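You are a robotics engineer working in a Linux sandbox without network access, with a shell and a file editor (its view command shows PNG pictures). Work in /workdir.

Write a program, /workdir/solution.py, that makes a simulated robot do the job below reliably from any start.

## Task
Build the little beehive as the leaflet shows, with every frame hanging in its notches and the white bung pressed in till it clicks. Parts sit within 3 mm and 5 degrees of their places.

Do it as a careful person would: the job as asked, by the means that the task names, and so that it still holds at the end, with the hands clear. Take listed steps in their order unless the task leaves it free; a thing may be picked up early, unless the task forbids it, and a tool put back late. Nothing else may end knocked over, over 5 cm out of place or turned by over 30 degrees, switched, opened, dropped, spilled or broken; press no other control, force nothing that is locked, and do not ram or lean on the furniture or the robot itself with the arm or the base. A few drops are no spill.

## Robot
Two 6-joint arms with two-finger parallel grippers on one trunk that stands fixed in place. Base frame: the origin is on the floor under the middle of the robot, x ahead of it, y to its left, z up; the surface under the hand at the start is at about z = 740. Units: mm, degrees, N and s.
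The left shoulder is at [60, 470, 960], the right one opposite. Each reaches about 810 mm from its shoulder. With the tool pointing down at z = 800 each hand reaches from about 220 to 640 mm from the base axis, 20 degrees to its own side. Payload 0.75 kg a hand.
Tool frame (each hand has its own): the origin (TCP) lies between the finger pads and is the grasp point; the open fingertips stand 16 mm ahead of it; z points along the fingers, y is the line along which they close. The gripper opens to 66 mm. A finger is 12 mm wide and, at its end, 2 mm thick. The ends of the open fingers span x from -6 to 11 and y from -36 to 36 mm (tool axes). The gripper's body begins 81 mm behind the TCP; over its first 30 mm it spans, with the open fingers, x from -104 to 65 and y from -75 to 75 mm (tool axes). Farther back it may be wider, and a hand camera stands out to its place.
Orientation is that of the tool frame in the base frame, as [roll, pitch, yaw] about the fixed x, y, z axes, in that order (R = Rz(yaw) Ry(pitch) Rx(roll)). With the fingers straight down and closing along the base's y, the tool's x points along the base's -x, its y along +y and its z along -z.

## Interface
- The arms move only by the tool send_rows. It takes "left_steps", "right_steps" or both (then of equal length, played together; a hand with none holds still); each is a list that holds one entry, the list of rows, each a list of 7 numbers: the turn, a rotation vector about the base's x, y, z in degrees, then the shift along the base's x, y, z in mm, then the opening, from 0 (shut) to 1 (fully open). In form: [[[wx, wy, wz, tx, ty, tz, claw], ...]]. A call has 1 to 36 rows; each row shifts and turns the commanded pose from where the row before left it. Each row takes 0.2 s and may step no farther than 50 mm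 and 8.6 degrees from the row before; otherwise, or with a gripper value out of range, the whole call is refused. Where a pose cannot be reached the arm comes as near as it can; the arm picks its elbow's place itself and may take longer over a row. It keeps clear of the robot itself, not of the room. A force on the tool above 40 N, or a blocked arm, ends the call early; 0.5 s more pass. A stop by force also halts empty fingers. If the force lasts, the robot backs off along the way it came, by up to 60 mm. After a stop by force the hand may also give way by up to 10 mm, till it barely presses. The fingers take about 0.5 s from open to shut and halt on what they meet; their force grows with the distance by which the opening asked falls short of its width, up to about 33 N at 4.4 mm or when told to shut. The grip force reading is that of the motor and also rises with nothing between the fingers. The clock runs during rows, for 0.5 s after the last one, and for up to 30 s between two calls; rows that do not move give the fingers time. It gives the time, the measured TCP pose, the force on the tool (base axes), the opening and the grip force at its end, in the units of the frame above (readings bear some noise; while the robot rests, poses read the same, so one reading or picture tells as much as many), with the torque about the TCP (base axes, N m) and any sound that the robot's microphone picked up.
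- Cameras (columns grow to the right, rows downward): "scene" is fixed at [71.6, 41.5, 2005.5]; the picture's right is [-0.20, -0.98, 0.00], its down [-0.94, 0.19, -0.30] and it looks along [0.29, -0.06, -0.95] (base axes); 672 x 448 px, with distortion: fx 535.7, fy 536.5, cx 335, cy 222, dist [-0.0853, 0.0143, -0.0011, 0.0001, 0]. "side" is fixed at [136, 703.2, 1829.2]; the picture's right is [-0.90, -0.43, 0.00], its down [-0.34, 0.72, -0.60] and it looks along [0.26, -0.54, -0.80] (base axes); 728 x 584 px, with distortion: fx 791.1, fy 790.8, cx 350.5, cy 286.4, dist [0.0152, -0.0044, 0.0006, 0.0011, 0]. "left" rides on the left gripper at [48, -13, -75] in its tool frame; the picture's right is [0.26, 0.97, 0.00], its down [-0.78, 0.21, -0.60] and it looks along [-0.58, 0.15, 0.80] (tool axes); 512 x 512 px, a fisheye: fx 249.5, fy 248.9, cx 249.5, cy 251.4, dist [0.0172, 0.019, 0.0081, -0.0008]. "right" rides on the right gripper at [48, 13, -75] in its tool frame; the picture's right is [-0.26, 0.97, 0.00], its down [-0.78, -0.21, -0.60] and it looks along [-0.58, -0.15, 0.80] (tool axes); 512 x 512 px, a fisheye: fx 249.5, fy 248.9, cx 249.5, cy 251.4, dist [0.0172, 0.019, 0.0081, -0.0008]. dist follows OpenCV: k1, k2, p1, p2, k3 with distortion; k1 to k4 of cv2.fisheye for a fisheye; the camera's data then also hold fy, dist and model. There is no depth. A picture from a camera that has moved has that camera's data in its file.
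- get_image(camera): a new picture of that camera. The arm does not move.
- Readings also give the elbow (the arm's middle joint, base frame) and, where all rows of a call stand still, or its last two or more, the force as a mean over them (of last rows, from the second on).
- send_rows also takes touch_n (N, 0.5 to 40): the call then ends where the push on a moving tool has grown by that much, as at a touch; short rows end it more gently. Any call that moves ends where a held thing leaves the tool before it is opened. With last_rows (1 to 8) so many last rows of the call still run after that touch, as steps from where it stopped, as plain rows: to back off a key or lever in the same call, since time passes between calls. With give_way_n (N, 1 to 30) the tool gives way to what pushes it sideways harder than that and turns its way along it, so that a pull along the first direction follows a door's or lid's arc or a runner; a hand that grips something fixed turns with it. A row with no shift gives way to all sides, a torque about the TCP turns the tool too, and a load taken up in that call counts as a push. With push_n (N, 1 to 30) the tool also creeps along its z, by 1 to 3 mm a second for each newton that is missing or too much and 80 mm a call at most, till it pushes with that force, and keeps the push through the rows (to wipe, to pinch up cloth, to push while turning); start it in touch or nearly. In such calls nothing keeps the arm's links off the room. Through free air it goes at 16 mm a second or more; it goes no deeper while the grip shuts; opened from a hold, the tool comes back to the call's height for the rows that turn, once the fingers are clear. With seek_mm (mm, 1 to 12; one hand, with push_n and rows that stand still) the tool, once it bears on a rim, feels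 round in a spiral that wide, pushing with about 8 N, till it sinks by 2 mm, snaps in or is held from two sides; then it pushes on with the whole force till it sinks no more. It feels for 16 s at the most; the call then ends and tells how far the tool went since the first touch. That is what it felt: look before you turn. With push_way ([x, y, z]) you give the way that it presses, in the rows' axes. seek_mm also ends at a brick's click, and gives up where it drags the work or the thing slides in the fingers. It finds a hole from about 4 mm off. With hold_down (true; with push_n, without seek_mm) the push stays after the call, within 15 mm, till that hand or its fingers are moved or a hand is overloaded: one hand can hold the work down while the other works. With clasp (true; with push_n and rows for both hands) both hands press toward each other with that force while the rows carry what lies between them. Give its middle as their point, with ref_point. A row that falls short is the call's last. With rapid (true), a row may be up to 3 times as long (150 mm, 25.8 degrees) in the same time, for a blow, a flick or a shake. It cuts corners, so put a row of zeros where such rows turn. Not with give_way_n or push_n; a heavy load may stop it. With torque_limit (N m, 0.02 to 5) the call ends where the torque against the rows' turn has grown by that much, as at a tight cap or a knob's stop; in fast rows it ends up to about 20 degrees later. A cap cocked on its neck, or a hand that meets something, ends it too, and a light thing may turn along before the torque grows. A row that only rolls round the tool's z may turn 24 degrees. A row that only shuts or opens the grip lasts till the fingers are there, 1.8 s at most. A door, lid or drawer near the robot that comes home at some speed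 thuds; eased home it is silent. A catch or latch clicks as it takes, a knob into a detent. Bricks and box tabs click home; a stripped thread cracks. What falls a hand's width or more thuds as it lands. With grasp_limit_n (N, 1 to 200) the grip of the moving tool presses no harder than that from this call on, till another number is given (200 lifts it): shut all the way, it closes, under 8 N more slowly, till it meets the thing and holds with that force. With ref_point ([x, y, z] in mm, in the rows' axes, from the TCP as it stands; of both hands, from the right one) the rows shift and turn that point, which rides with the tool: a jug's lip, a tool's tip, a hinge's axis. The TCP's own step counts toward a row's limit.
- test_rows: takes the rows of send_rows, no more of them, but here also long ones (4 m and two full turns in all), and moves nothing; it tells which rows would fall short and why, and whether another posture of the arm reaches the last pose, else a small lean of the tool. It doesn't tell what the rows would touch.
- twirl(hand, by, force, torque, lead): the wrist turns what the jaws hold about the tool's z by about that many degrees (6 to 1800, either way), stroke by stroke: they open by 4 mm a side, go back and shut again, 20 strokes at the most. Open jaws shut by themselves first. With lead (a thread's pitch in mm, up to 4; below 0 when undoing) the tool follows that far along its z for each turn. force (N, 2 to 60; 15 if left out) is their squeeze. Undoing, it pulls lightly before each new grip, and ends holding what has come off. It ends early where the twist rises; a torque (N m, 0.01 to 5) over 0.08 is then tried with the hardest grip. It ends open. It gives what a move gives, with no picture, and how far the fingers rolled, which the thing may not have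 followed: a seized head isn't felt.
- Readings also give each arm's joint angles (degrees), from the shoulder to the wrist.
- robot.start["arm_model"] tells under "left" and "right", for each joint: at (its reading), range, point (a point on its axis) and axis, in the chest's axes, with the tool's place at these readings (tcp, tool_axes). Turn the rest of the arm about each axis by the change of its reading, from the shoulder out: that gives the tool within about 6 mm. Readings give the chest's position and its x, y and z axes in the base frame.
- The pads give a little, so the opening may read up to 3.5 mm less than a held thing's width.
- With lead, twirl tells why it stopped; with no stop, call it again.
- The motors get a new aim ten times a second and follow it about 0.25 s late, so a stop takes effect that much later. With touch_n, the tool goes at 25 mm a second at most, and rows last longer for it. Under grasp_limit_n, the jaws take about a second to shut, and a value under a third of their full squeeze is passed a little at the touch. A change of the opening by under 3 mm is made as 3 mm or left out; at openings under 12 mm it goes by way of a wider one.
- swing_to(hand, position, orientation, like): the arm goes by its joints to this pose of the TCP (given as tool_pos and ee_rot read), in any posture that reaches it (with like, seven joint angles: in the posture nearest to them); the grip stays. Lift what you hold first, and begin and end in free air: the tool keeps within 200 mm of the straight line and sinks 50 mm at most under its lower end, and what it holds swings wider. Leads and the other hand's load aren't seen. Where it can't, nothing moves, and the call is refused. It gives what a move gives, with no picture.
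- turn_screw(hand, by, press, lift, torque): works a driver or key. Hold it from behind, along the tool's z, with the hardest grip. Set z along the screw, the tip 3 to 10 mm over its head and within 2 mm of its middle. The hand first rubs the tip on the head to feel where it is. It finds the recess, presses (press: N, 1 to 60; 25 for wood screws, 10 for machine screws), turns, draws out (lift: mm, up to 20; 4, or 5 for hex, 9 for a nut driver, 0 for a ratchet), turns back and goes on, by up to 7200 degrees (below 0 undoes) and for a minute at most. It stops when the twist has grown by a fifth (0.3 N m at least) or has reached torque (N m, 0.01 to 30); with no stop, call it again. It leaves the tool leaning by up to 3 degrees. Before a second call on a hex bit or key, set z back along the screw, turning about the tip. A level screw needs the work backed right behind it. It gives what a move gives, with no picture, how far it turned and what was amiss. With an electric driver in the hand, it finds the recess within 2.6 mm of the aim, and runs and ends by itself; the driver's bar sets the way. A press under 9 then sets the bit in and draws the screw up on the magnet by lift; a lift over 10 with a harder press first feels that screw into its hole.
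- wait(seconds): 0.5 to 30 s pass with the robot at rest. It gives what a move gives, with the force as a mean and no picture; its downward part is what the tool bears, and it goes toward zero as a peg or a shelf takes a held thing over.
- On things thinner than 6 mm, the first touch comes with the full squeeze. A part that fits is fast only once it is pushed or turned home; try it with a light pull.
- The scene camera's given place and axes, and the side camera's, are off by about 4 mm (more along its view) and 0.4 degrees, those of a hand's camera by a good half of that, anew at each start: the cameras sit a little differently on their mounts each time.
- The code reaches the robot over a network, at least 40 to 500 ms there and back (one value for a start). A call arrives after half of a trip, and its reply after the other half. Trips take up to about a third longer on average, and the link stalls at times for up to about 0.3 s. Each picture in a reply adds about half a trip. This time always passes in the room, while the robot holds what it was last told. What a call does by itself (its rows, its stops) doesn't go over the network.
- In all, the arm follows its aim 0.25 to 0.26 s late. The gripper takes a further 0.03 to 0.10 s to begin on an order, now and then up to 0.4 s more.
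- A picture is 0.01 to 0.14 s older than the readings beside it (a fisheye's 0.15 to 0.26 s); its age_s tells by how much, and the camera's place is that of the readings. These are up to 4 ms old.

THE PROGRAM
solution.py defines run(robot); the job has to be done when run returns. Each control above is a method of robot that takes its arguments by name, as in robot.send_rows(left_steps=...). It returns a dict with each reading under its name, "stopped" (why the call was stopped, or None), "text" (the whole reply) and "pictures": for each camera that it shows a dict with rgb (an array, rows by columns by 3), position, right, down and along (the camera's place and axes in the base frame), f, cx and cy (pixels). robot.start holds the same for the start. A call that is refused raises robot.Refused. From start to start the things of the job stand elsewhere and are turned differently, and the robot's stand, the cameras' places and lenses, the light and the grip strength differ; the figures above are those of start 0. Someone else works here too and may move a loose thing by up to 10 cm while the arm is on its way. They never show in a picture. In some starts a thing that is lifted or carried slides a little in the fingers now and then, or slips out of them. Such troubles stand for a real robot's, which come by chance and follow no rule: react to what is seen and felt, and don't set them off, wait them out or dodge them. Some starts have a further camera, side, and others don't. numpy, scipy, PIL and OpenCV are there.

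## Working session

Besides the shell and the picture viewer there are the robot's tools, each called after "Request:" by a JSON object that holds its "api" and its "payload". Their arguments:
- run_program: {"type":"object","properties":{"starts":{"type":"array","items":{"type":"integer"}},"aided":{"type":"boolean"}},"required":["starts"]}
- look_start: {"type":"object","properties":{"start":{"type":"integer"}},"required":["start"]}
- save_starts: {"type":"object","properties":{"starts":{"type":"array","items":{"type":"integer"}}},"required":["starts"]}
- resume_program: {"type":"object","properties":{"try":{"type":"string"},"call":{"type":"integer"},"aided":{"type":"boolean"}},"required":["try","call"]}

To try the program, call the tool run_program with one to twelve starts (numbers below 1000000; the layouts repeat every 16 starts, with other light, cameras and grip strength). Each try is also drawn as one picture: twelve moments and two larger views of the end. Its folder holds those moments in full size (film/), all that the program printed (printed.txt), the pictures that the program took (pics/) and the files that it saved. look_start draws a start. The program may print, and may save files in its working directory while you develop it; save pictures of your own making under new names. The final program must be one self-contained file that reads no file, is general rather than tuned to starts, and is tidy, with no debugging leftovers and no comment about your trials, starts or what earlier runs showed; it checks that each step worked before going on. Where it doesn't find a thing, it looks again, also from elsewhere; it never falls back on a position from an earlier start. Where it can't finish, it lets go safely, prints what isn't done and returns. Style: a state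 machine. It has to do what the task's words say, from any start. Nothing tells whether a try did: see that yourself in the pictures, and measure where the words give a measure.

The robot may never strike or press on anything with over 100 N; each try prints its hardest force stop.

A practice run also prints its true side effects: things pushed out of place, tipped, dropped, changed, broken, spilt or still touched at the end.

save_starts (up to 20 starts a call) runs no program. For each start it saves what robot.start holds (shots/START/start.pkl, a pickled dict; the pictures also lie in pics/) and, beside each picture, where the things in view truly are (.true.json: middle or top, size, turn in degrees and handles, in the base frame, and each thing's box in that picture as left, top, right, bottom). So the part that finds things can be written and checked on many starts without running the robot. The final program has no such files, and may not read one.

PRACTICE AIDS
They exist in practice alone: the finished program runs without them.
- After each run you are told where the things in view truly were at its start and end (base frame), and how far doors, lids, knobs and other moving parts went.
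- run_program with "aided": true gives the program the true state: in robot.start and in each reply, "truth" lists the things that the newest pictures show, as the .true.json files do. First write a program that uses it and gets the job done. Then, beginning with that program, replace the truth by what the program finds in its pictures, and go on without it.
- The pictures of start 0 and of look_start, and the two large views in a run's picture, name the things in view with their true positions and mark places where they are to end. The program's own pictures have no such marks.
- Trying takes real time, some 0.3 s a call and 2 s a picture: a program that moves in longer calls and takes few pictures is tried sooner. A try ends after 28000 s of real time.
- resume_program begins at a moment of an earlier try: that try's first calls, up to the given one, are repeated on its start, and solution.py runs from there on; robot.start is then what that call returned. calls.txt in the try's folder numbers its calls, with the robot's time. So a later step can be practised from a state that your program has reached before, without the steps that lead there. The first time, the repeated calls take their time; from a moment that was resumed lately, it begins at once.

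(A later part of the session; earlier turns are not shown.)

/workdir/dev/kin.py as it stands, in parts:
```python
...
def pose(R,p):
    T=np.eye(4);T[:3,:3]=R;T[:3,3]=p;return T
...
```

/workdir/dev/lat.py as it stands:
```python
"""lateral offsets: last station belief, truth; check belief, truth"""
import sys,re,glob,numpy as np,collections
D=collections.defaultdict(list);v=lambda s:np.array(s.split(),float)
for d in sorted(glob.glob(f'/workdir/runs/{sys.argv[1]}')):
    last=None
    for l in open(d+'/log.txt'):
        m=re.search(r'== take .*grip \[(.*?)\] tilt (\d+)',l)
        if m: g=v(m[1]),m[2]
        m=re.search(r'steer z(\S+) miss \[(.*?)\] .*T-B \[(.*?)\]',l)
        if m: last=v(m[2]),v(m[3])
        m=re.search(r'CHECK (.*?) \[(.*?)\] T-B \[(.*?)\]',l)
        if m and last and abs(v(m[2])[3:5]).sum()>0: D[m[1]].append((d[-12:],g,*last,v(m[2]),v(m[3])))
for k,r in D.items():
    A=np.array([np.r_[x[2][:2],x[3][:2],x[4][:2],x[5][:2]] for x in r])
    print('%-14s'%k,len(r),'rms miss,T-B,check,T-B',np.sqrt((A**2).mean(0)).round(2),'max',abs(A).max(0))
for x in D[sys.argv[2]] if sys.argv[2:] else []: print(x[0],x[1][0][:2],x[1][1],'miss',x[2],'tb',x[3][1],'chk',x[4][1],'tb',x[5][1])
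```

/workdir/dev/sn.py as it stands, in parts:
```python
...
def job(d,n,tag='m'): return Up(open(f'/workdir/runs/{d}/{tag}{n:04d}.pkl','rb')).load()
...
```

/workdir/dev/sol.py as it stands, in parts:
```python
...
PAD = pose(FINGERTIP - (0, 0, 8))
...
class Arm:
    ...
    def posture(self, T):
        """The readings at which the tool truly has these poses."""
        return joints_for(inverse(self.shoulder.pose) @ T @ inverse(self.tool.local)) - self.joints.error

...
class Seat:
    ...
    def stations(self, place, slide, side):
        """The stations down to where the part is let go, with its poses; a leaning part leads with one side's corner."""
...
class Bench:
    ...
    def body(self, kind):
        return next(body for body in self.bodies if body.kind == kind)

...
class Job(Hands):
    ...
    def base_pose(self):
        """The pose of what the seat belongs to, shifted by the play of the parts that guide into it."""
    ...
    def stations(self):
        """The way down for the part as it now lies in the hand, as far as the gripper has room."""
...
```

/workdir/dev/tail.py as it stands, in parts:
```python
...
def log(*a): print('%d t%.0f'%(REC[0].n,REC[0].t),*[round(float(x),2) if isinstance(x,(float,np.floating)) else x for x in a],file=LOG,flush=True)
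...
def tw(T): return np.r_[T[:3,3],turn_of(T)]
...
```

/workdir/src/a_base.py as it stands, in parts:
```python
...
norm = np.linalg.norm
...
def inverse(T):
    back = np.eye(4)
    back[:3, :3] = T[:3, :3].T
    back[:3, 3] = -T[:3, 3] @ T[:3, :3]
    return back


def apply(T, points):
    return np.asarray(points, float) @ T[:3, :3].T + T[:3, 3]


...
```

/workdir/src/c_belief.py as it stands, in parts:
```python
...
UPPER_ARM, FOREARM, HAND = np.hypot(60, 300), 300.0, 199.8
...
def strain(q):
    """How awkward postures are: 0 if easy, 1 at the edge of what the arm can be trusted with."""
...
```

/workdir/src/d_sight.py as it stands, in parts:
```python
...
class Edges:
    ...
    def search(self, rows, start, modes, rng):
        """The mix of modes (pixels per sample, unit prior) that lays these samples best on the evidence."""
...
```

```bash
cd /workdir/dev; cat sn.py | head -40; export OMP_NUM_THREADS=1 OPENBLAS_NUM_THREADS=1; cat > q1.py <<'EOF'
from sn import *
for d,n,tag in [(a.split('/')[0],int(a[-4:]),a.split('/')[1][:-4]) for a in sys.argv[1:]]:
    J=job(d,n,tag);arm=J.way.arm;print(d,n,J.part.kind,'hand',tw(inverse(PAD)@J.part.local@J.way.grip.tool@PAD))
    for s,T in J.stations():
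        q=arm.posture(J.base_pose()@T@inverse(J.part.local));q0=arm.posture(J.base_pose()@T@J.way.grip.tool)
        w=lambda G:norm(apply(J.base_pose()@T@G,(0,0,-HAND))-arm.shoulder.pose[:3,3])
        print('  ',s.height,q.round(),'%.2f %.0f'%(strain(q),w(inverse(J.part.local))),'| nominal %.2f %.0f'%(strain(q0),w(J.way.grip.tool)))
EOF
python3 q1.py 028_start183/recover0146 028_start183/insert0185 028_start187/recover0698; ./lg 028_start187 630 765 | cut -c1-150
```

```text
import sys,os,pickle,functools;sys.path[:0]=['/workdir','/workdir/dev'];os.makedirs('/tmp/rp',exist_ok=True);os.chdir('/tmp/rp')
import solution as S,rec,cv2,numpy as np
from solution import *
os.chdir('/workdir/dev');S.dev_match=S.dev_snap=lambda *a:0;S.dev_find=lambda r,x:x
class Up(pickle.Unpickler):
    def persistent_load(s,p): return {'class':lambda n:getattr(S,n),'shape':S.shape_of,'seat':S.LEAFLET.__getitem__,'robot':lambda _:None}[p[0]](p[1])
def job(d,n,tag='m'): return Up(open(f'/workdir/runs/{d}/{tag}{n:04d}.pkl','rb')).load()
@functools.lru_cache(None)
def index(d):
    c=f'/workdir/runs/{d}/index.npy'
    if not os.path.exists(c): np.save(c,index0(d))
    return np.load(c)
def index0(d):
    f=open(f'/workdir/runs/{d}/rec.pkl','rb');o=[0]*int(open(f'/workdir/runs/{d}/log.txt').read(20).split()[0])
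    while True:
        o.append(f.tell())
        try: pickle.load(f)
        except Exception: return o
def call(d,n): f=open(f'/workdir/runs/{d}/rec.pkl','rb');f.seek(index(d)[n]);return pickle.load(f)
def shot(d,n):
    J=job(d,n);_,kw,r=call(d,n);c=kw['camera'];P=Picture(r['pictures'][c],J.cameras[c])
    if hasattr(J,'mask_hands'): J.mask_hands(P)
    return J,P
def draw(J,P,box=None,w=700,kinds=None,h=None):
    E=Edges.of(P,J.besides());B=J.besides()
    if box is None:
        p=E.pixel[[B[i].kind in kinds for i in E.body]] if kinds else E.pixel;c=(p.min(0)+p.max(0))/2;r=np.ptp(p,axis=0).max()/2+12;box=(*(c-r),*(c+r))
    x0,y0,x1,y1=box;k=w/(x1-x0);im=np.uint8(np.clip(np.exp(P.logs)-25,0,255))[:,:,::-1].copy();im[cv2.morphologyEx(P.hidden,cv2.MORPH_GRADIENT,np.ones((2,2)))>0]=(120,120,0)
    im=cv2.warpAffine(im,np.array([[k,0,-k*x0],[0,k,-k*y0]]),(w,h or int(round(k*(y1-y0)))),flags=cv2.INTER_CUBIC)
    for p,t in zip((E.pixel-(x0,y0))*k,E.along): cv2.line(im,np.int32((p-1.5*t)*16).tolist(),np.int32((p+1.5*t)*16).tolist(),(255,0,255) if k<2.5 else (255,255,0),1,cv2.LINE_AA,4)
    return im
def show(A,c=2):
    c=min(c,len(A));A=list(A)+[A[0]*0]*(-len(A)%c);cv2.imwrite('/workdir/dev/a.png',np.vstack([np.hstack(A[i:i+c]) for i in range(0,len(A),c)]))
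def rep(J): return ' '.join(f'{b.kind[:3]}{b.match:.1f}/{b.shown:.0f}'.replace('0.','.') for b in J.besides() if b.shown)
028_start183 146 side wall hand [ 0.1 -0.0  0.3  0.1  7.4 -0.1]
   140 [-54.0  44.0  51.0  -5.0  30.0   1.0] 0.27 569 | nominal 0.73 591
   127.5 [-54.0  45.0  53.0  -5.0  28.0   1.0] 0.33 567 | nominal 0.66 589
   125.5 [-54.0  46.0  52.0  -5.0  28.0   1.0] 0.32 569 | nominal 0.71 591
   112 [-54.0  45.0  56.0  -6.0  23.0   2.0] 0.58 560 | nominal 0.48 581
   88 [-54.0  45.0  62.0  -8.0  15.0   4.0] 0.98 547 | nominal 0.31 566
   45 [-54.0  49.0  64.0 -11.0   9.0   7.0] 1.23 542 | nominal 0.59 560
   35.0 [-54.0  50.0  64.0 -12.0   8.0   8.0] 1.29 542 | nominal 0.65 559
028_start183 185 side wall hand [-1.2 -0.0  0.4  0.3  7.9  0.2]
   27.83704890211916 [ -2.0  78.0  11.0 -60.0  86.0  84.0] 2.22 620 | nominal 1.95 623
   16.83704890211916 [ -2.0  79.0  11.0 -60.0  85.0  85.0] 2.35 620 | nominal 2.08 623
   1.0 [ -2.0  80.0  11.0 -60.0  85.0  86.0] 2.53 620 | nominal 2.26 623
028_start187 698 crown board hand [  2.0  -0.1   5.5   0.3 -13.0  -0.0]
   45 [ 40.0  63.0  11.0   5.0  99.0 -11.0] 1.52 616 | nominal 0.24 568
   31 [ 40.0  64.0  11.0   5.0  97.0 -11.0] 1.52 613 | nominal 0.19 564
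   17 [ 40.0  65.0  11.0   5.0  96.0 -11.0] 1.52 610 | nominal 0.13 561
   0.0 [ 40.0  67.0  11.0   5.0  95.0 -11.0] 1.52 606 | nominal 0.08 558
630 plan 0 [528.2 -42.5 -125.6]
630 == take crown board right grip [2.2 -.0 26.4] tilt 20 lean 0 slide .0 cost .0
640 TROUBLE the crown board is not where it was
640 == recover crown board
646 == choose crown board
651 plan 0 [528.1 -42.5 -125.6]
651 == take crown board right grip [-7.8 .0 26.4] tilt 20 lean 0 slide .0 cost .0
665 == carry crown board
670 == insert crown board
673 z45 [1.2 .3 -1.1 .1 -.4 .1] hand [1.9 5.0 -1.7] Fz -3.2 T-B [-.3 -.3 -.9] tilt 0
679 z31 [.0 .7 -1.6 .0 -.0 -.0] hand [2.0 4.9 -1.7] Fz -3.8 T-B [-.6 -.5 -1.4] tilt 0
682 z17 [-3.0 .8 3.8 .1 3.6 -.1] hand [1.8 5.4 -4.8] Fz 1.0 T-B [.3 -.4 -.8] tilt 4
685 z45 [.3 .2 1.7 .1 .2 -.0] hand [1.9 5.4 -4.9] Fz 1.1 T-B [-.4 -.8 -.7] tilt 0
688 z45 [-.1 -.1 -1.8 .1 .3 -.0] hand [2.0 5.3 -4.9] Fz -2.6 T-B [.1 -.6 -.2] tilt 0
692 z31 [-.2 .5 -.2 -.1 -.2 -.0] hand [2.0 5.2 -4.9] Fz .8 T-B [-.3 -.3 -.8] tilt 0
695 z17 [-1.6 .6 8.6 .2 1.3 .1] hand [2.0 5.3 -5.4] Fz -2.1 T-B [-.6 -.1 -.6] tilt 1
698 z17 [-2.0 -.1 -2.7 .0 7.0 .0] hand [2.0 5.5 -13.0] Fz 1.6 T-B [-.7 -.3 -.2] tilt 7
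698 TROUBLE the right arm is at the end of its reach
698 == recover crown board
703 == carry crown board
708 == insert crown board
708 TROUBLE the right arm is at the end of its reach
708 == recover crown board
713 == carry crown board
713 == put_back crown board
713 == carry crown board
719 == insert crown board
722 z-724 [.2 .6 -.0 .3 -.2 .1] hand [2.8 4.1 -14.7] Fz .4 T-B [-.9 -3.8 -1.1] tilt 2
725 z-739 [-1.1 -.5 .2 -.1 1.3 -.0] hand [2.8 4.2 -16.0] Fz .9 T-B [-1.2 -3.9 -1.3] tilt 0
728 z-739 [-.7 -.6 -.1 -.4 1.3 -.0] hand [2.8 4.2 -17.7] Fz 8.4 T-B [-.6 -3.7 -1.0] tilt 0
731 z-739 [.3 1.1 -.0 -.3 1.2 .0] hand [2.8 4.1 -20.2] Fz 5.3 T-B [-.9 -4.5 -1.1] tilt 0
734 z-739 [.6 1.4 .4 -.6 .9 .0] hand [2.8 4.3 -23.2] Fz .0 T-B [-1.5 -3.8 -1.5] tilt 0
734 == release crown board
737 == check crown board
740 CHECK crown board [-.2 2.0 -.0 -.0 .0 .0] T-B [-.6 -3.6 -.0] tilt 0
740 == choose crown board
741 plan 0 [528.3 -42.5 -125.7]
741 == take crown board right grip [12.2 -.0 26.4] tilt 20 lean 0 slide .0 cost .1
756 == carry crown board
758 TROUBLE the left hand finds no free way out
758 == recover crown board
763 == carry crown board
```

```bash
cd /workdir/dev; f(){ awk "/== insert $2/{p=1} p{print} /CHECK $2/{if(p)exit}" ../runs/$1/log.txt | grep -E "steer|CHECK|TROUBLE" | sed 's/ t[0-9]* *steer//; s/  */ /g; s/\[ /[/g; s/miss //; s/ tilt.*//; s/\([ [-]\)0\./\1./g' | sed -n "$3"; }; grep "take feeder" ../runs/028_start{180,206}/log.txt | cut -c20-; echo 180; f 028_start180 feeder '1,18p;50,60p'; echo 206; f 028_start206 feeder '1,23p'
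```

```text
0/log.txt:329 t562 == take feeder right grip [-15.5 -22.2  87.0] tilt 20 lean 0 slide 0.0 cost 0.2
6/log.txt:413 t811 == take feeder right grip [-0.1  0.0 89.4] tilt 30 lean 0 slide 3.0 cost 0.5
180
355 z140 [.1 .6 -1.0 .3 .1 .1] hand [-.2 -1.7 .1] Fz -.8 T-B [.0 .4 -1.0]
361 z106 [-.0 .8 -1.2 -.2 -.0 .0] hand [-.8 -.5 .5] Fz -2.1 T-B [-.7 -.6 .2]
364 z70 [-.7 -.0 1.3 -.0 .3 -.1] hand [-.6 -.6 .5] Fz 1.2 T-B [-.5 -.5 -.3]
367 z11 [-.4 -.9 1.8 .6 -.1 .0] hand [.3 -2.3 -.2] Fz .2 T-B [-.3 1.0 -1.8]
373 z11 [.8 .1 .2 -.6 -.4 .3] hand [.2 -2.2 -.2] Fz 1.0 T-B [.1 1.0 -1.2]
376 z11 [.4 -.4 .2 -.8 -.3 .2] hand [.2 -2.4 .0] Fz 1.1 T-B [-.5 .8 -1.2]
379 z-0 [-1.8 -1.7 2.0 -2.0 .3 .3] hand [-.4 -3.7 2.3] Fz 8.0 T-B [-.1 1.6 -1.9]
384 z140 [-.2 2.3 .7 1.2 .3 -.2] hand [-.4 -2.2 1.0] Fz -1.7 T-B [-.4 .3 -.7]
388 z140 [-.8 -.5 -.1 -.3 .3 .2] hand [-.4 -2.1 1.1] Fz -2.0 T-B [-.1 .6 -.9]
392 z106 [.3 .1 .4 -.2 .1 -.2] hand [-.3 -1.7 1.2] Fz -3.3 T-B [-.2 .6 -.4]
396 z70 [.8 .2 -2.0 -.1 -.6 .1] hand [-.2 -1.5 1.2] Fz .1 T-B [-.1 1.1 -.0]
402 z11 [.0 -.4 -.2 .1 -.1 .1] hand [.1 -1.7 1.3] Fz -.1 T-B [.2 .6 -.8]
405 z-0 [-1.2 -1.0 1.1 -.6 .1 .1] hand [.1 -1.9 1.9] Fz 3.1 T-B [-.1 1.1 -.0]
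408 z-0 [-2.1 -1.0 2.0 -.7 .3 -.1] hand [.2 -2.4 2.4] Fz .5 T-B [.1 1.9 .1]
411 z-0 [-1.9 -1.4 1.1 -2.4 .6 .3] hand [-.5 -3.3 5.5] Fz 7.8 T-B [.1 2.4 -1.0]
415 z140 [.1 2.3 1.3 1.7 .1 -.1] hand [-.3 -2.5 3.9] Fz -5.1 T-B [.3 1.3 -1.3]
419 z140 [-.3 .3 .0 .0 .0 .1] hand [-.6 -2.3 3.6] Fz -.8 T-B [.4 .7 -1.0]
425 z106 [-.1 .1 -.5 -.0 -.1 -.1] hand [-.4 -1.9 4.0] Fz 1.6 T-B [.2 .9 -.5]
564 z11 [-.8 2.0 1.7 1.1 .2 .3] hand [-2.0 -3.8 11.4] Fz -.1 T-B [-.7 .3 -2.7]
570 z11 [.2 .7 -1.4 .1 -.1 .1] hand [-2.1 -3.3 11.2] Fz -1.5 T-B [.2 -.4 -2.6]
573 z11 [-.3 .2 -.4 .1 -.1 -.0] hand [-2.0 -3.0 11.2] Fz -1.4 T-B [-.1 -.3 -2.6]
576 z-0 [-.6 .3 1.9 -.0 .3 .0] hand [-1.9 -3.0 11.5] Fz 5.4 T-B [.8 -.0 -1.9]
579 z-0 [-1.2 .0 1.6 -.2 .5 .3] hand [-1.9 -3.0 11.8] Fz 10.0 T-B [-.1 .5 -1.6]
582 z-0 [-1.3 .5 1.6 .0 .7 .5] hand [-1.9 -2.9 12.2] Fz 9.1 T-B [.7 .6 -1.6]
585 z-0 [-1.5 -.4 1.2 -.7 .7 .5] hand [-1.9 -2.8 12.9] Fz 11.9 T-B [.0 .5 -1.2]
591 t918 CHECK feeder [-.4 .5 .4 -.1 -.1 .6] T-B [.1 .4 -.4]
206
432 z140 [.3 -.0 -1.9 -.3 .1 -.2] hand [-1.1 -1.3 -.1] Fz 2.4 T-B [-.4 -.1 -1.1]
438 z106 [-.2 -.2 -.1 -.0 .2 -.0] hand [-1.1 -.8 -.4] Fz -.1 T-B [.2 -.6 -.9]
444 z70 [-.0 -.5 .3 .0 -.3 -.1] hand [-1.2 -.6 -.4] Fz .6 T-B [.6 -.7 -.3]
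450 z11 [-.5 1.3 1.4 -.2 .4 .0] hand [-.9 -.9 -.5] Fz .1 T-B [.0 -.2 -1.4]
456 z11 [1.0 -.2 -.1 .1 -.3 -.1] hand [-.8 -1.2 -.5] Fz -1.5 T-B [-.5 -.5 -.9]
462 z11 [1.3 .2 .1 .2 -.3 .1] hand [-.7 -1.4 -.5] Fz -1.3 T-B [-1.0 .1 -1.1]
466 z11 [.4 -.1 1.0 .3 -.2 .1] hand [-.6 -1.5 -.5] Fz -.8 T-B [-1.1 .3 -1.0]
469 z3 [-1.9 1.1 3.5 .0 .6 -.2] hand [-.5 -1.7 -.4] Fz .1 T-B [-1.6 -.6 -1.5]
472 z3 [-2.2 1.8 3.0 .3 .8 -.5] hand [-.3 -1.9 -.3] Fz 5.9 T-B [-1.6 -.1 -1.0]
475 z3 [-1.6 1.9 2.7 .6 1.2 -.7] hand [-.2 -2.0 -.3] Fz 8.6 T-B [-1.3 -.8 -.7]
478 z3 [2.3 -1.5 -1.5 -.1 -1.2 .8] hand [-.3 -2.1 -.2] Fz 3.5 T-B [-1.9 -.6 -1.5]
481 z140 [-1.9 -.4 -2.6 -.1 1.1 .1] hand [1.0 1.2 -1.4] Fz -1.9 T-B [-.8 -.0 -1.4]
484 z140 [-.9 .2 .3 .2 .8 .2] hand [1.1 1.3 -1.5] Fz 2.0 T-B [-.6 -.1 -1.3]
490 z106 [-1.7 .4 -.8 -.0 .5 -.2] hand [1.2 1.8 -1.8] Fz -.1 T-B [.1 .4 -1.2]
493 z106 [.2 -.3 -2.1 -.1 .1 -.1] hand [1.2 2.1 -1.8] Fz .6 T-B [-.3 .4 -.9]
496 z70 [-.1 .6 -.8 .1 .1 .1] hand [1.1 2.2 -1.8] Fz .5 T-B [-.1 .3 -.2]
502 z11 [.7 .1 -.1 -.2 .0 -.1] hand [1.3 1.8 -1.6] Fz 1.3 T-B [-.6 -.1 -.9]
505 z3 [.9 .4 -.4 .1 -.3 -.3] hand [1.5 1.1 -1.1] Fz 1.7 T-B [-1.6 -.4 -1.6]
508 z3 [1.0 -1.2 -.3 -.3 -.4 -.3] hand [1.4 1.2 -1.1] Fz -1.1 T-B [-1.4 .0 -1.7]
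511 z3 [-.4 1.6 1.6 .2 -.0 .1] hand [1.5 1.0 -1.0] Fz 1.5 T-B [-1.9 .3 -1.6]
514 z3 [.6 .8 -.4 .0 -.2 -.1] hand [1.5 1.1 -.8] Fz -.8 T-B [-1.6 .2 -1.6]
520 t978 CHECK feeder [-.1 .5 1.4 -.8 .6 .1] T-B [-1.5 -.2 -1.4]
```

```bash
cd /workdir/dev; python3 lat.py '028*' | grep -E "^(feeder|excl|frame|roof|bung|crown)"; cat > lat2.py <<'EOF'
import sys,re,glob,numpy as np,collections
D=collections.defaultdict(list);v=lambda s:np.array(s.split(),float)
for d in sorted(glob.glob(f'/workdir/runs/{sys.argv[1]}')):
    for l in open(d+'/log.txt'):
        m=re.search(r'steer z(\S+) miss \[(.*?)\] .*Fz (\S+)',l)
        if m: z=abs(int(m[1]));F=float(m[3])
        m=re.search(r'CHECK (frame|excluder|feeder) \[(.*?)\] T-B \[(.*?)\]',l)
        if m and z<9: D[m[1],z].append((v(m[2])[1],F))
for k,r in sorted(D.items()): r=np.array(r);print(k,len(r),'y rms %.2f max %.1f  F max %.0f'%(np.sqrt((r[:,0]**2).mean()),abs(r[:,0]).max(),r[:,1].max()))
EOF
python3 lat2.py '028*'; f(){ awk "/== insert $2/{p=1} p{print} /CHECK $2/{if(p)exit}" ../runs/$1/log.txt | grep -E "steer|CHECK|TROUBLE" | sed 's/ t[0-9]* *steer//; s/  */ /g; s/\[ /[/g; s/miss //; s/ tilt.*//; s/\([ [-]\)0\./\1./g' | sed -n "$3"; }; echo 197;f 028_start197 crown '1,14p'; echo 194; f 028_start194 crown '1,9p'; ./lg 028_start197 100 113 | cut -c1-200;  ./lg 028_start197 452 480 all| cut -c1-200
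```

```text
feeder         11 rms miss,T-B,check,T-B [0.65 0.72 0.57 0.59 0.45 0.59 0.66 0.59] max [1.5 1.4 1.6 1.  1.1 1.2 1.5 1.3]
excluder       11 rms miss,T-B,check,T-B [0.4  0.68 0.48 0.66 0.74 0.55 0.43 0.79] max [0.7 1.2 0.8 1.  1.4 1.1 0.8 1.6]
frame          36 rms miss,T-B,check,T-B [0.43 0.53 0.56 0.53 0.89 0.5  0.55 0.57] max [0.9 1.2 1.3 1.4 1.9 1.3 1.4 1.3]
crown board    10 rms miss,T-B,check,T-B [0.47 0.38 0.38 0.58 0.36 0.47 0.43 0.35] max [0.8 0.8 1.  1.3 0.7 1.  0.8 0.5]
bung           22 rms miss,T-B,check,T-B [0.61 0.66 0.41 0.63 0.64 0.55 0.61 0.55] max [1.  0.9 0.9 1.2 0.9 1.1 1.6 1. ]
roof           9 rms miss,T-B,check,T-B [0.39 0.39 0.34 0.8  0.21 0.29 0.39 0.74] max [0.6 1.  0.6 1.3 0.4 0.5 0.7 1.3]
('excluder', 0) 12 y rms 0.55 max 1.1  F max 5
('feeder', 0) 11 y rms 0.50 max 1.2  F max 12
('feeder', 3) 2 y rms 0.79 max 1.0  F max -0
('frame', 0) 40 y rms 0.53 max 1.5  F max 8
('frame', 4) 4 y rms 0.79 max 1.3  F max 2
197
731 z45 [-.9 1.1 -.7 -.0 -.1 .2] hand [-.2 -1.3 .3] Fz -.5 T-B [-.5 .7 -.3]
737 z31 [-.5 .4 -.4 -.1 .1 -.1] hand [-.3 -1.3 .3] Fz -1.6 T-B [-.6 .4 .4]
740 z17 [-2.4 .8 .7 .1 4.8 .2] hand [.2 -1.5 -4.5] Fz 2.6 T-B [-.6 -.3 .3]
746 z45 [-1.2 1.7 3.3 .0 -.1 -.1] hand [.3 -1.5 -4.8] Fz -2.6 T-B [-.5 1.0 -.3]
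752 z45 [-.3 .0 -.4 -.0 -.4 -.3] hand [.2 -1.4 -4.8] Fz -4.2 T-B [-.7 .8 -.6]
758 z31 [1.3 2.2 -3.1 .1 -.4 -.1] hand [.3 -1.4 -4.8] Fz -4.0 T-B [-.7 .3 .1]
764 z31 [-.6 -.4 .6 -.3 -.2 .3] hand [.2 -1.4 -4.8] Fz -1.1 T-B [-.1 .2 -.6]
769 z31 [-.4 -.3 .0 -.4 -.2 -.2] hand [.3 -1.4 -4.8] Fz -.7 T-B [-.2 .2 -.0]
772 z17 [-1.3 .1 -1.8 .1 5.4 .2] hand [.8 -1.6 -10.7] Fz .7 T-B [.5 .1 -.2]
778 z45 [-4.7 .1 9.9 .2 .8 .0] hand [1.1 -1.7 -10.9] Fz -2.7 T-B [-.1 .1 .1]
783 z45 [.8 .9 -.5 .0 -.4 -.1] hand [1.1 -1.7 -10.9] Fz -4.1 T-B [-.3 .1 -.5]
788 z31 [.4 -.6 .6 .0 -.3 .1] hand [1.1 -1.5 -10.8] Fz -2.2 T-B [-.1 -.6 -.6]
791 z17 [-.1 .4 -5.7 -.1 -2.5 .1] hand [.7 -1.6 -8.9] Fz -3.1 T-B [.1 .3 -.2]
794 z-0 [-.4 .5 .6 -.2 -.0 .0] hand [.8 -1.6 -9.0] Fz -5.1 T-B [-.1 .1 .4]
194
762 z45 [-.9 -.3 -1.9 -.0 .2 -.1] hand [-.1 .1 .2] Fz -5.1 T-B [-.5 -.2 -.1]
768 z31 [-1.3 -.5 -1.4 -.4 .2 -.0] hand [-.1 .2 .1] Fz -2.2 T-B [-.1 -.1 -.6]
774 z31 [-.5 .0 -.1 -.0 .1 -.1] hand [-.1 .3 .1] Fz -1.7 T-B [.5 .2 -.9]
777 z17 [1.6 1.0 3.4 -.1 -2.9 -.1] hand [-.0 .0 -2.4] Fz .6 T-B [.1 -.1 -.3]
780 z45 [.5 .4 1.3 .1 -.1 .2] hand [.1 -.0 -2.4] Fz .2 T-B [-.5 -.2 -.3]
784 z31 [.1 -.4 -.7 -.2 -.3 -.1] hand [.1 .2 -2.4] Fz -2.5 T-B [-.1 .6 -.3]
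787 z17 [.0 -.3 -.7 -.0 .0 -.0] hand [.1 .2 -2.4] Fz -.1 T-B [-.1 .5 -.3]
790 z-0 [1.0 .3 1.8 -.2 -.3 -.2] hand [.0 .2 -2.4] Fz 1.3 T-B [-.1 -.5 -.8]
793 z-0 [.5 .8 .3 .0 .1 .1] hand [.0 .1 -2.1] Fz 5.4 T-B [-.3 .4 -.3]
101 slide [-1.2 -6.7 -4.1] grip [-1.9 .6 -.8 .1 .1 5.8] w 23.8 F [-11.6 -6.4 -.4] agree .86
103 slide [-8.2 -20.3 -10.4] grip [-4.8 .8 -.6 .1 .1 16.6] w 24.2 F [-19.2 -9.4 .4] agree .78
105 slide [13.5 33.5 2.1] grip [-10.5 -8.4 -2.8 4.0 -3.2 16.7] w 26.0 F [-.3 -3.7 27.7] agree .07
106 >> {'stopped': 'stopped in row 6 (right hand): the held thing left the tool; the commanded pose is now the measured one', 'stopped in row 6 (right hand)': 'the held thing
106 TROUBLE the right arm stopped: stopped in row 6 (right hand): the held thing left the tool; the commanded pose is now the measured one
106 == recover side wall
110 == choose side wall
113 plan 10 [550.6 -56.2 99.4] sid->(531,34,182) ent->(471,-26,-111)
113 == slide_hive side wall
452 look left.8 lea.6 rac.8 sid.7 sid.8 cra.8 fra.7 fra.9 fra.9 fra.9 exc.7 fee.8 flo.5 blo.9 gat.9
459 look left.7 lea.1 rac.6 sid.7 cra.7 fra.8 fra.8 fra.9 fra.7 exc.7 flo.5 blo.6
462 look left.7 lea.4 sid.5 sid.8 cra.8 fra.8 fra.9 fra.8 fra.7 exc.7 flo.6 blo.7
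463 >> {'stopped': 'stopped in row 7 (left hand): the held thing left the tool; the commanded pose is now the measured one', 'stopped in row 7 (left hand)': 'the held thing l
463 TROUBLE the left arm stopped: stopped in row 7 (left hand): the held thing left the tool; the commanded pose is now the measured one
463 == recover excluder
468 == follow_fall excluder
468 == check excluder
470 look left.8 lea.5 roo.7 rac.6 sid.6 sid.8 cra.8 fra.8 fra.8 fra.9 fra.9 exc.8 fee.8 flo.7 blo.9 gat1.0
470 CHECK excluder [-.7 -.3 .5 -.1 .0 -.4] T-B [.1 1.6 -.1] tilt 0
470 == choose excluder
471 look scene.7 lea.8 roo.7 rac1.0 sid.9 sid.8 end.5 ent.5 cra.9 fra.6 fra.8 fra.9 fra.8 exc.7 cro1.0 fee.3 flo.5 blo.9 gat.5 bun1.0
471 plan 3 [470.7 -30.3 -110.9]
471 == take excluder left grip [-.0 -27.5 5.7] tilt 40 lean 0 slide .0 cost .2
473 look left.8 lea.5 rac.6 sid.6 sid.8 cra.8 fra.7 fra.8 fra.8 fra.9 exc.8 fee.8 flo.5 blo.8 gat1.0
478 look left.7 lea.0 rac.7 sid.9 cra.7 fra.8 fra.9 fra.9 fra.6 exc.7 flo.6 blo.7
```

```bash
cd /workdir/dev; ./lg 028_start175 738 757 all | cut -c1-190; ./lg 028_start187 632 651 all | cut -c1-170; cat > q2.py <<'EOF'
from sn import *
for d,k,ns in (('028_start175','floor',(('carry',741),('recover',746),('insert',756))),('028_start187','crown board',(('take',630),('take',651)))):
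    import glob
    for t,n in ns:
        f=min(glob.glob(f'/workdir/runs/{d}/{t}0*.pkl'),key=lambda f:abs(int(f[-8:-4])-n));J=job(d,int(f[-8:-4]),t);print(f[-16:],tw(J.body(k).pose))
EOF
python3 q2.py
```

```text
738 look right.7 roo.7 cro.9
743 look left.4 right.8 lea.1 roo.7 rac.8 sid.4 sid.4 end.6 ent.8 cra.7 fra.4 fra.3 fra.3 fra.4 exc.3 cro.8 fee.6 flo.4 blo.5 bun.8
744 look left.5 lea.2 roo.4 sid.5 sid.5 end.6 ent.8 fra.5 fra.4 fra.4 fra.4 exc.3 cro.7 fee.6 flo.4 blo.6 bun.8
745 look scene.7 lea.9 roo.6 rac.9 sid.8 ent.4 cra.9 cro.8 flo.7 blo.9 gat.8 bun1.0
746 look side.8 lea.6 roo.8 rac.8 sid.7 ent.6 cra.8 fra.2 fra.7 fra.8 fra.4 cro.7 flo.4 blo.9 bun1.0
746 TROUBLE the floor is not where it was
746 == recover crown board
751 == carry crown board
752 look right.8 lea.2 roo.8 rac.8 cra.7 cro1.0
756 look left.5 right.8 lea.3 roo.6 rac.8 sid.4 sid.4 end.6 ent.8 cra.7 fra.5 fra.5 fra.5 fra.5 exc.3 cro.8 fee.6 flo.4 blo.6
756 == insert crown board
632 look right.8 roo1.0 end.5 cra.8 exc.4 cro.9 flo.8 blo.8 bun.9
640 look right.5 roo1.0 end.9 cra.8 cro.0 flo.7 blo.8 bun.9
640 TROUBLE the crown board is not where it was
640 == recover crown board
646 == choose crown board
649 look scene.6 lea.9 roo.5 rac.9 sid.9 sid.9 end.6 ent.8 cra.9 fra.6 fra.6 fra.5 fra.6 exc.6 cro.1 fee.3 flo.7 blo.9 gat.9 bun1.0
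649 look scene.7 lea.9 roo.5 rac.9 sid.8 sid.9 end.6 ent.8 cra.9 fra.6 fra.6 fra.5 fra.6 exc.6 cro.9 fee.3 flo.7 blo.9 gat.9 bun1.0
651 look right1.0 roo1.0 cro1.0
651 plan 0 [528.1 -42.5 -125.6]
651 == take crown board right grip [-7.8 .0 26.4] tilt 20 lean 0 slide .0 cost .0
75/carry0737.pkl [421.1 -29.8 739.9   0.1   0.0   0.1]
/recover0746.pkl [421.4 -30.1 739.9   0.1   0.0  -0.0]
5/insert0756.pkl [421.8 -29.8 739.9   0.1   0.0   0.1]
187/take0630.pkl [ 370.3 -422.6  740.0    0.1    0.0  -82.3]
187/take0651.pkl [ 362.7 -477.6  740.0    0.0   -0.0  -83.1]
```

```bash
cd /workdir; ls; ls src dev runs | head -120; wc -l src/*.py; ls -la /tmp/solution_023.py /tmp/src_028 /tmp/src_023
```

```text
__pycache__
dev
pics
runs
shots
solution.py
src
start0
dev:
a.png
b.png
b1.py
b2.py
ba.pkl
bg.py
bi.py
bu.py
build.sh
bw.py
c1.py
chaos.py
ck.py
co.npy
co.py
co2.py
cq.py
d1.py
d2.py
d3.py
d4.py
e1.py
e2.py
e3.py
e4.py
e5.py
e6.py
ed.py
f1.py
f2.py
fin.py
fit0.py
fr.py
fr2.py
fr3.py
g1.py
g2.py
g3.py
geo0.py
gl
hull.npy
jl
k1.py
k2.py
kin.py
l1.py
lat.py
lat2.py
lg
lk
log.txt
m0.png
m1.png
m2.py
mk.py
mod0.py
mont.py
mot0.py
mv.py
of.py
of2.py
of3.py
ov.py
p1.py
p2.py
params.json
pl.py
plot.py
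probe.py
q1.py
q2.py
r1.py
r10.py
r2.py
r3.py
r4.py
r5.py
r6.py
r7.py
r8.py
r9.py
rc.py
rec.py
resume.txt
rp.py
rt.py
rw.py
sh.py
sim.py
sl.py
slice.py
sm.py
sn.py
sol.py
st.py
st2.py
t.py
t1.py
t2.py
t3.py
t4.py
t5.py
t6.py
tab.py
tail.py
tr.py
v.py
z.py
zoom.py

runs:
002_start1
004_start3
005_start3
006_start3
006_start9
007_start13
007_start15
007_start39
    88 src/a_base.py
   194 src/b_kit.py
   160 src/c_belief.py
   307 src/d_sight.py
   137 src/e_find.py
   257 src/f_arm.py
   161 src/g_grips.py
   163 src/h_plan.py
   304 src/i_bench.py
   155 src/j_hands.py
   355 src/k_job.py
  2281 total
-rw-r--r-- 1 agent agent 118809 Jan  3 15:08 /tmp/solution_023.py

/tmp/src_023:
total 148
drwxr-xr-x  2 agent agent  4096 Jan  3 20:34 .
drwxrwxrwt 13 root  root   4096 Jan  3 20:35 ..
-rw-r--r--  1 agent agent  2315 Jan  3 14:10 a_base.py
-rw-r--r--  1 agent agent 10475 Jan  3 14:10 b_kit.py
-rw-r--r--  1 agent agent  6834 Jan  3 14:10 c_belief.py
-rw-r--r--  1 agent agent 17423 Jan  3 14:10 d_sight.py
-rw-r--r--  1 agent agent  8378 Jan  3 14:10 e_find.py
-rw-r--r--  1 agent agent 14223 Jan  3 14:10 f_arm.py
-rw-r--r--  1 agent agent  8136 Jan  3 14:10 g_grips.py
-rw-r--r--  1 agent agent  8451 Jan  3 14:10 h_plan.py
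-rw-r--r--  1 agent agent 16916 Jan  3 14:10 i_bench.py
-rw-r--r--  1 agent agent  7621 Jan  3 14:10 j_hands.py
-rw-r--r--  1 agent agent 18533 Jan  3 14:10 k_job.py

/tmp/src_028:
total 152
drwxr-xr-x  2 agent agent  4096 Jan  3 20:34 .
drwxrwxrwt 13 root  root   4096 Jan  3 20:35 ..
-rw-r--r--  1 agent agent  2315 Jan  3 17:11 a_base.py
-rw-r--r--  1 agent agent 10475 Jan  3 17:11 b_kit.py
-rw-r--r--  1 agent agent  6834 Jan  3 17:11 c_belief.py
-rw-r--r--  1 agent agent 17423 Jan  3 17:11 d_sight.py
-rw-r--r--  1 agent agent  8378 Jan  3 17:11 e_find.py
-rw-r--r--  1 agent agent 14223 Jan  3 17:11 f_arm.py
-rw-r--r--  1 agent agent  8812 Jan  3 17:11 g_grips.py
-rw-r--r--  1 agent agent  8486 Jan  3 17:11 h_plan.py
-rw-r--r--  1 agent agent 16916 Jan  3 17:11 i_bench.py
-rw-r--r--  1 agent agent  7682 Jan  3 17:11 j_hands.py
-rw-r--r--  1 agent agent 18533 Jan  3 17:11 k_job.py
```

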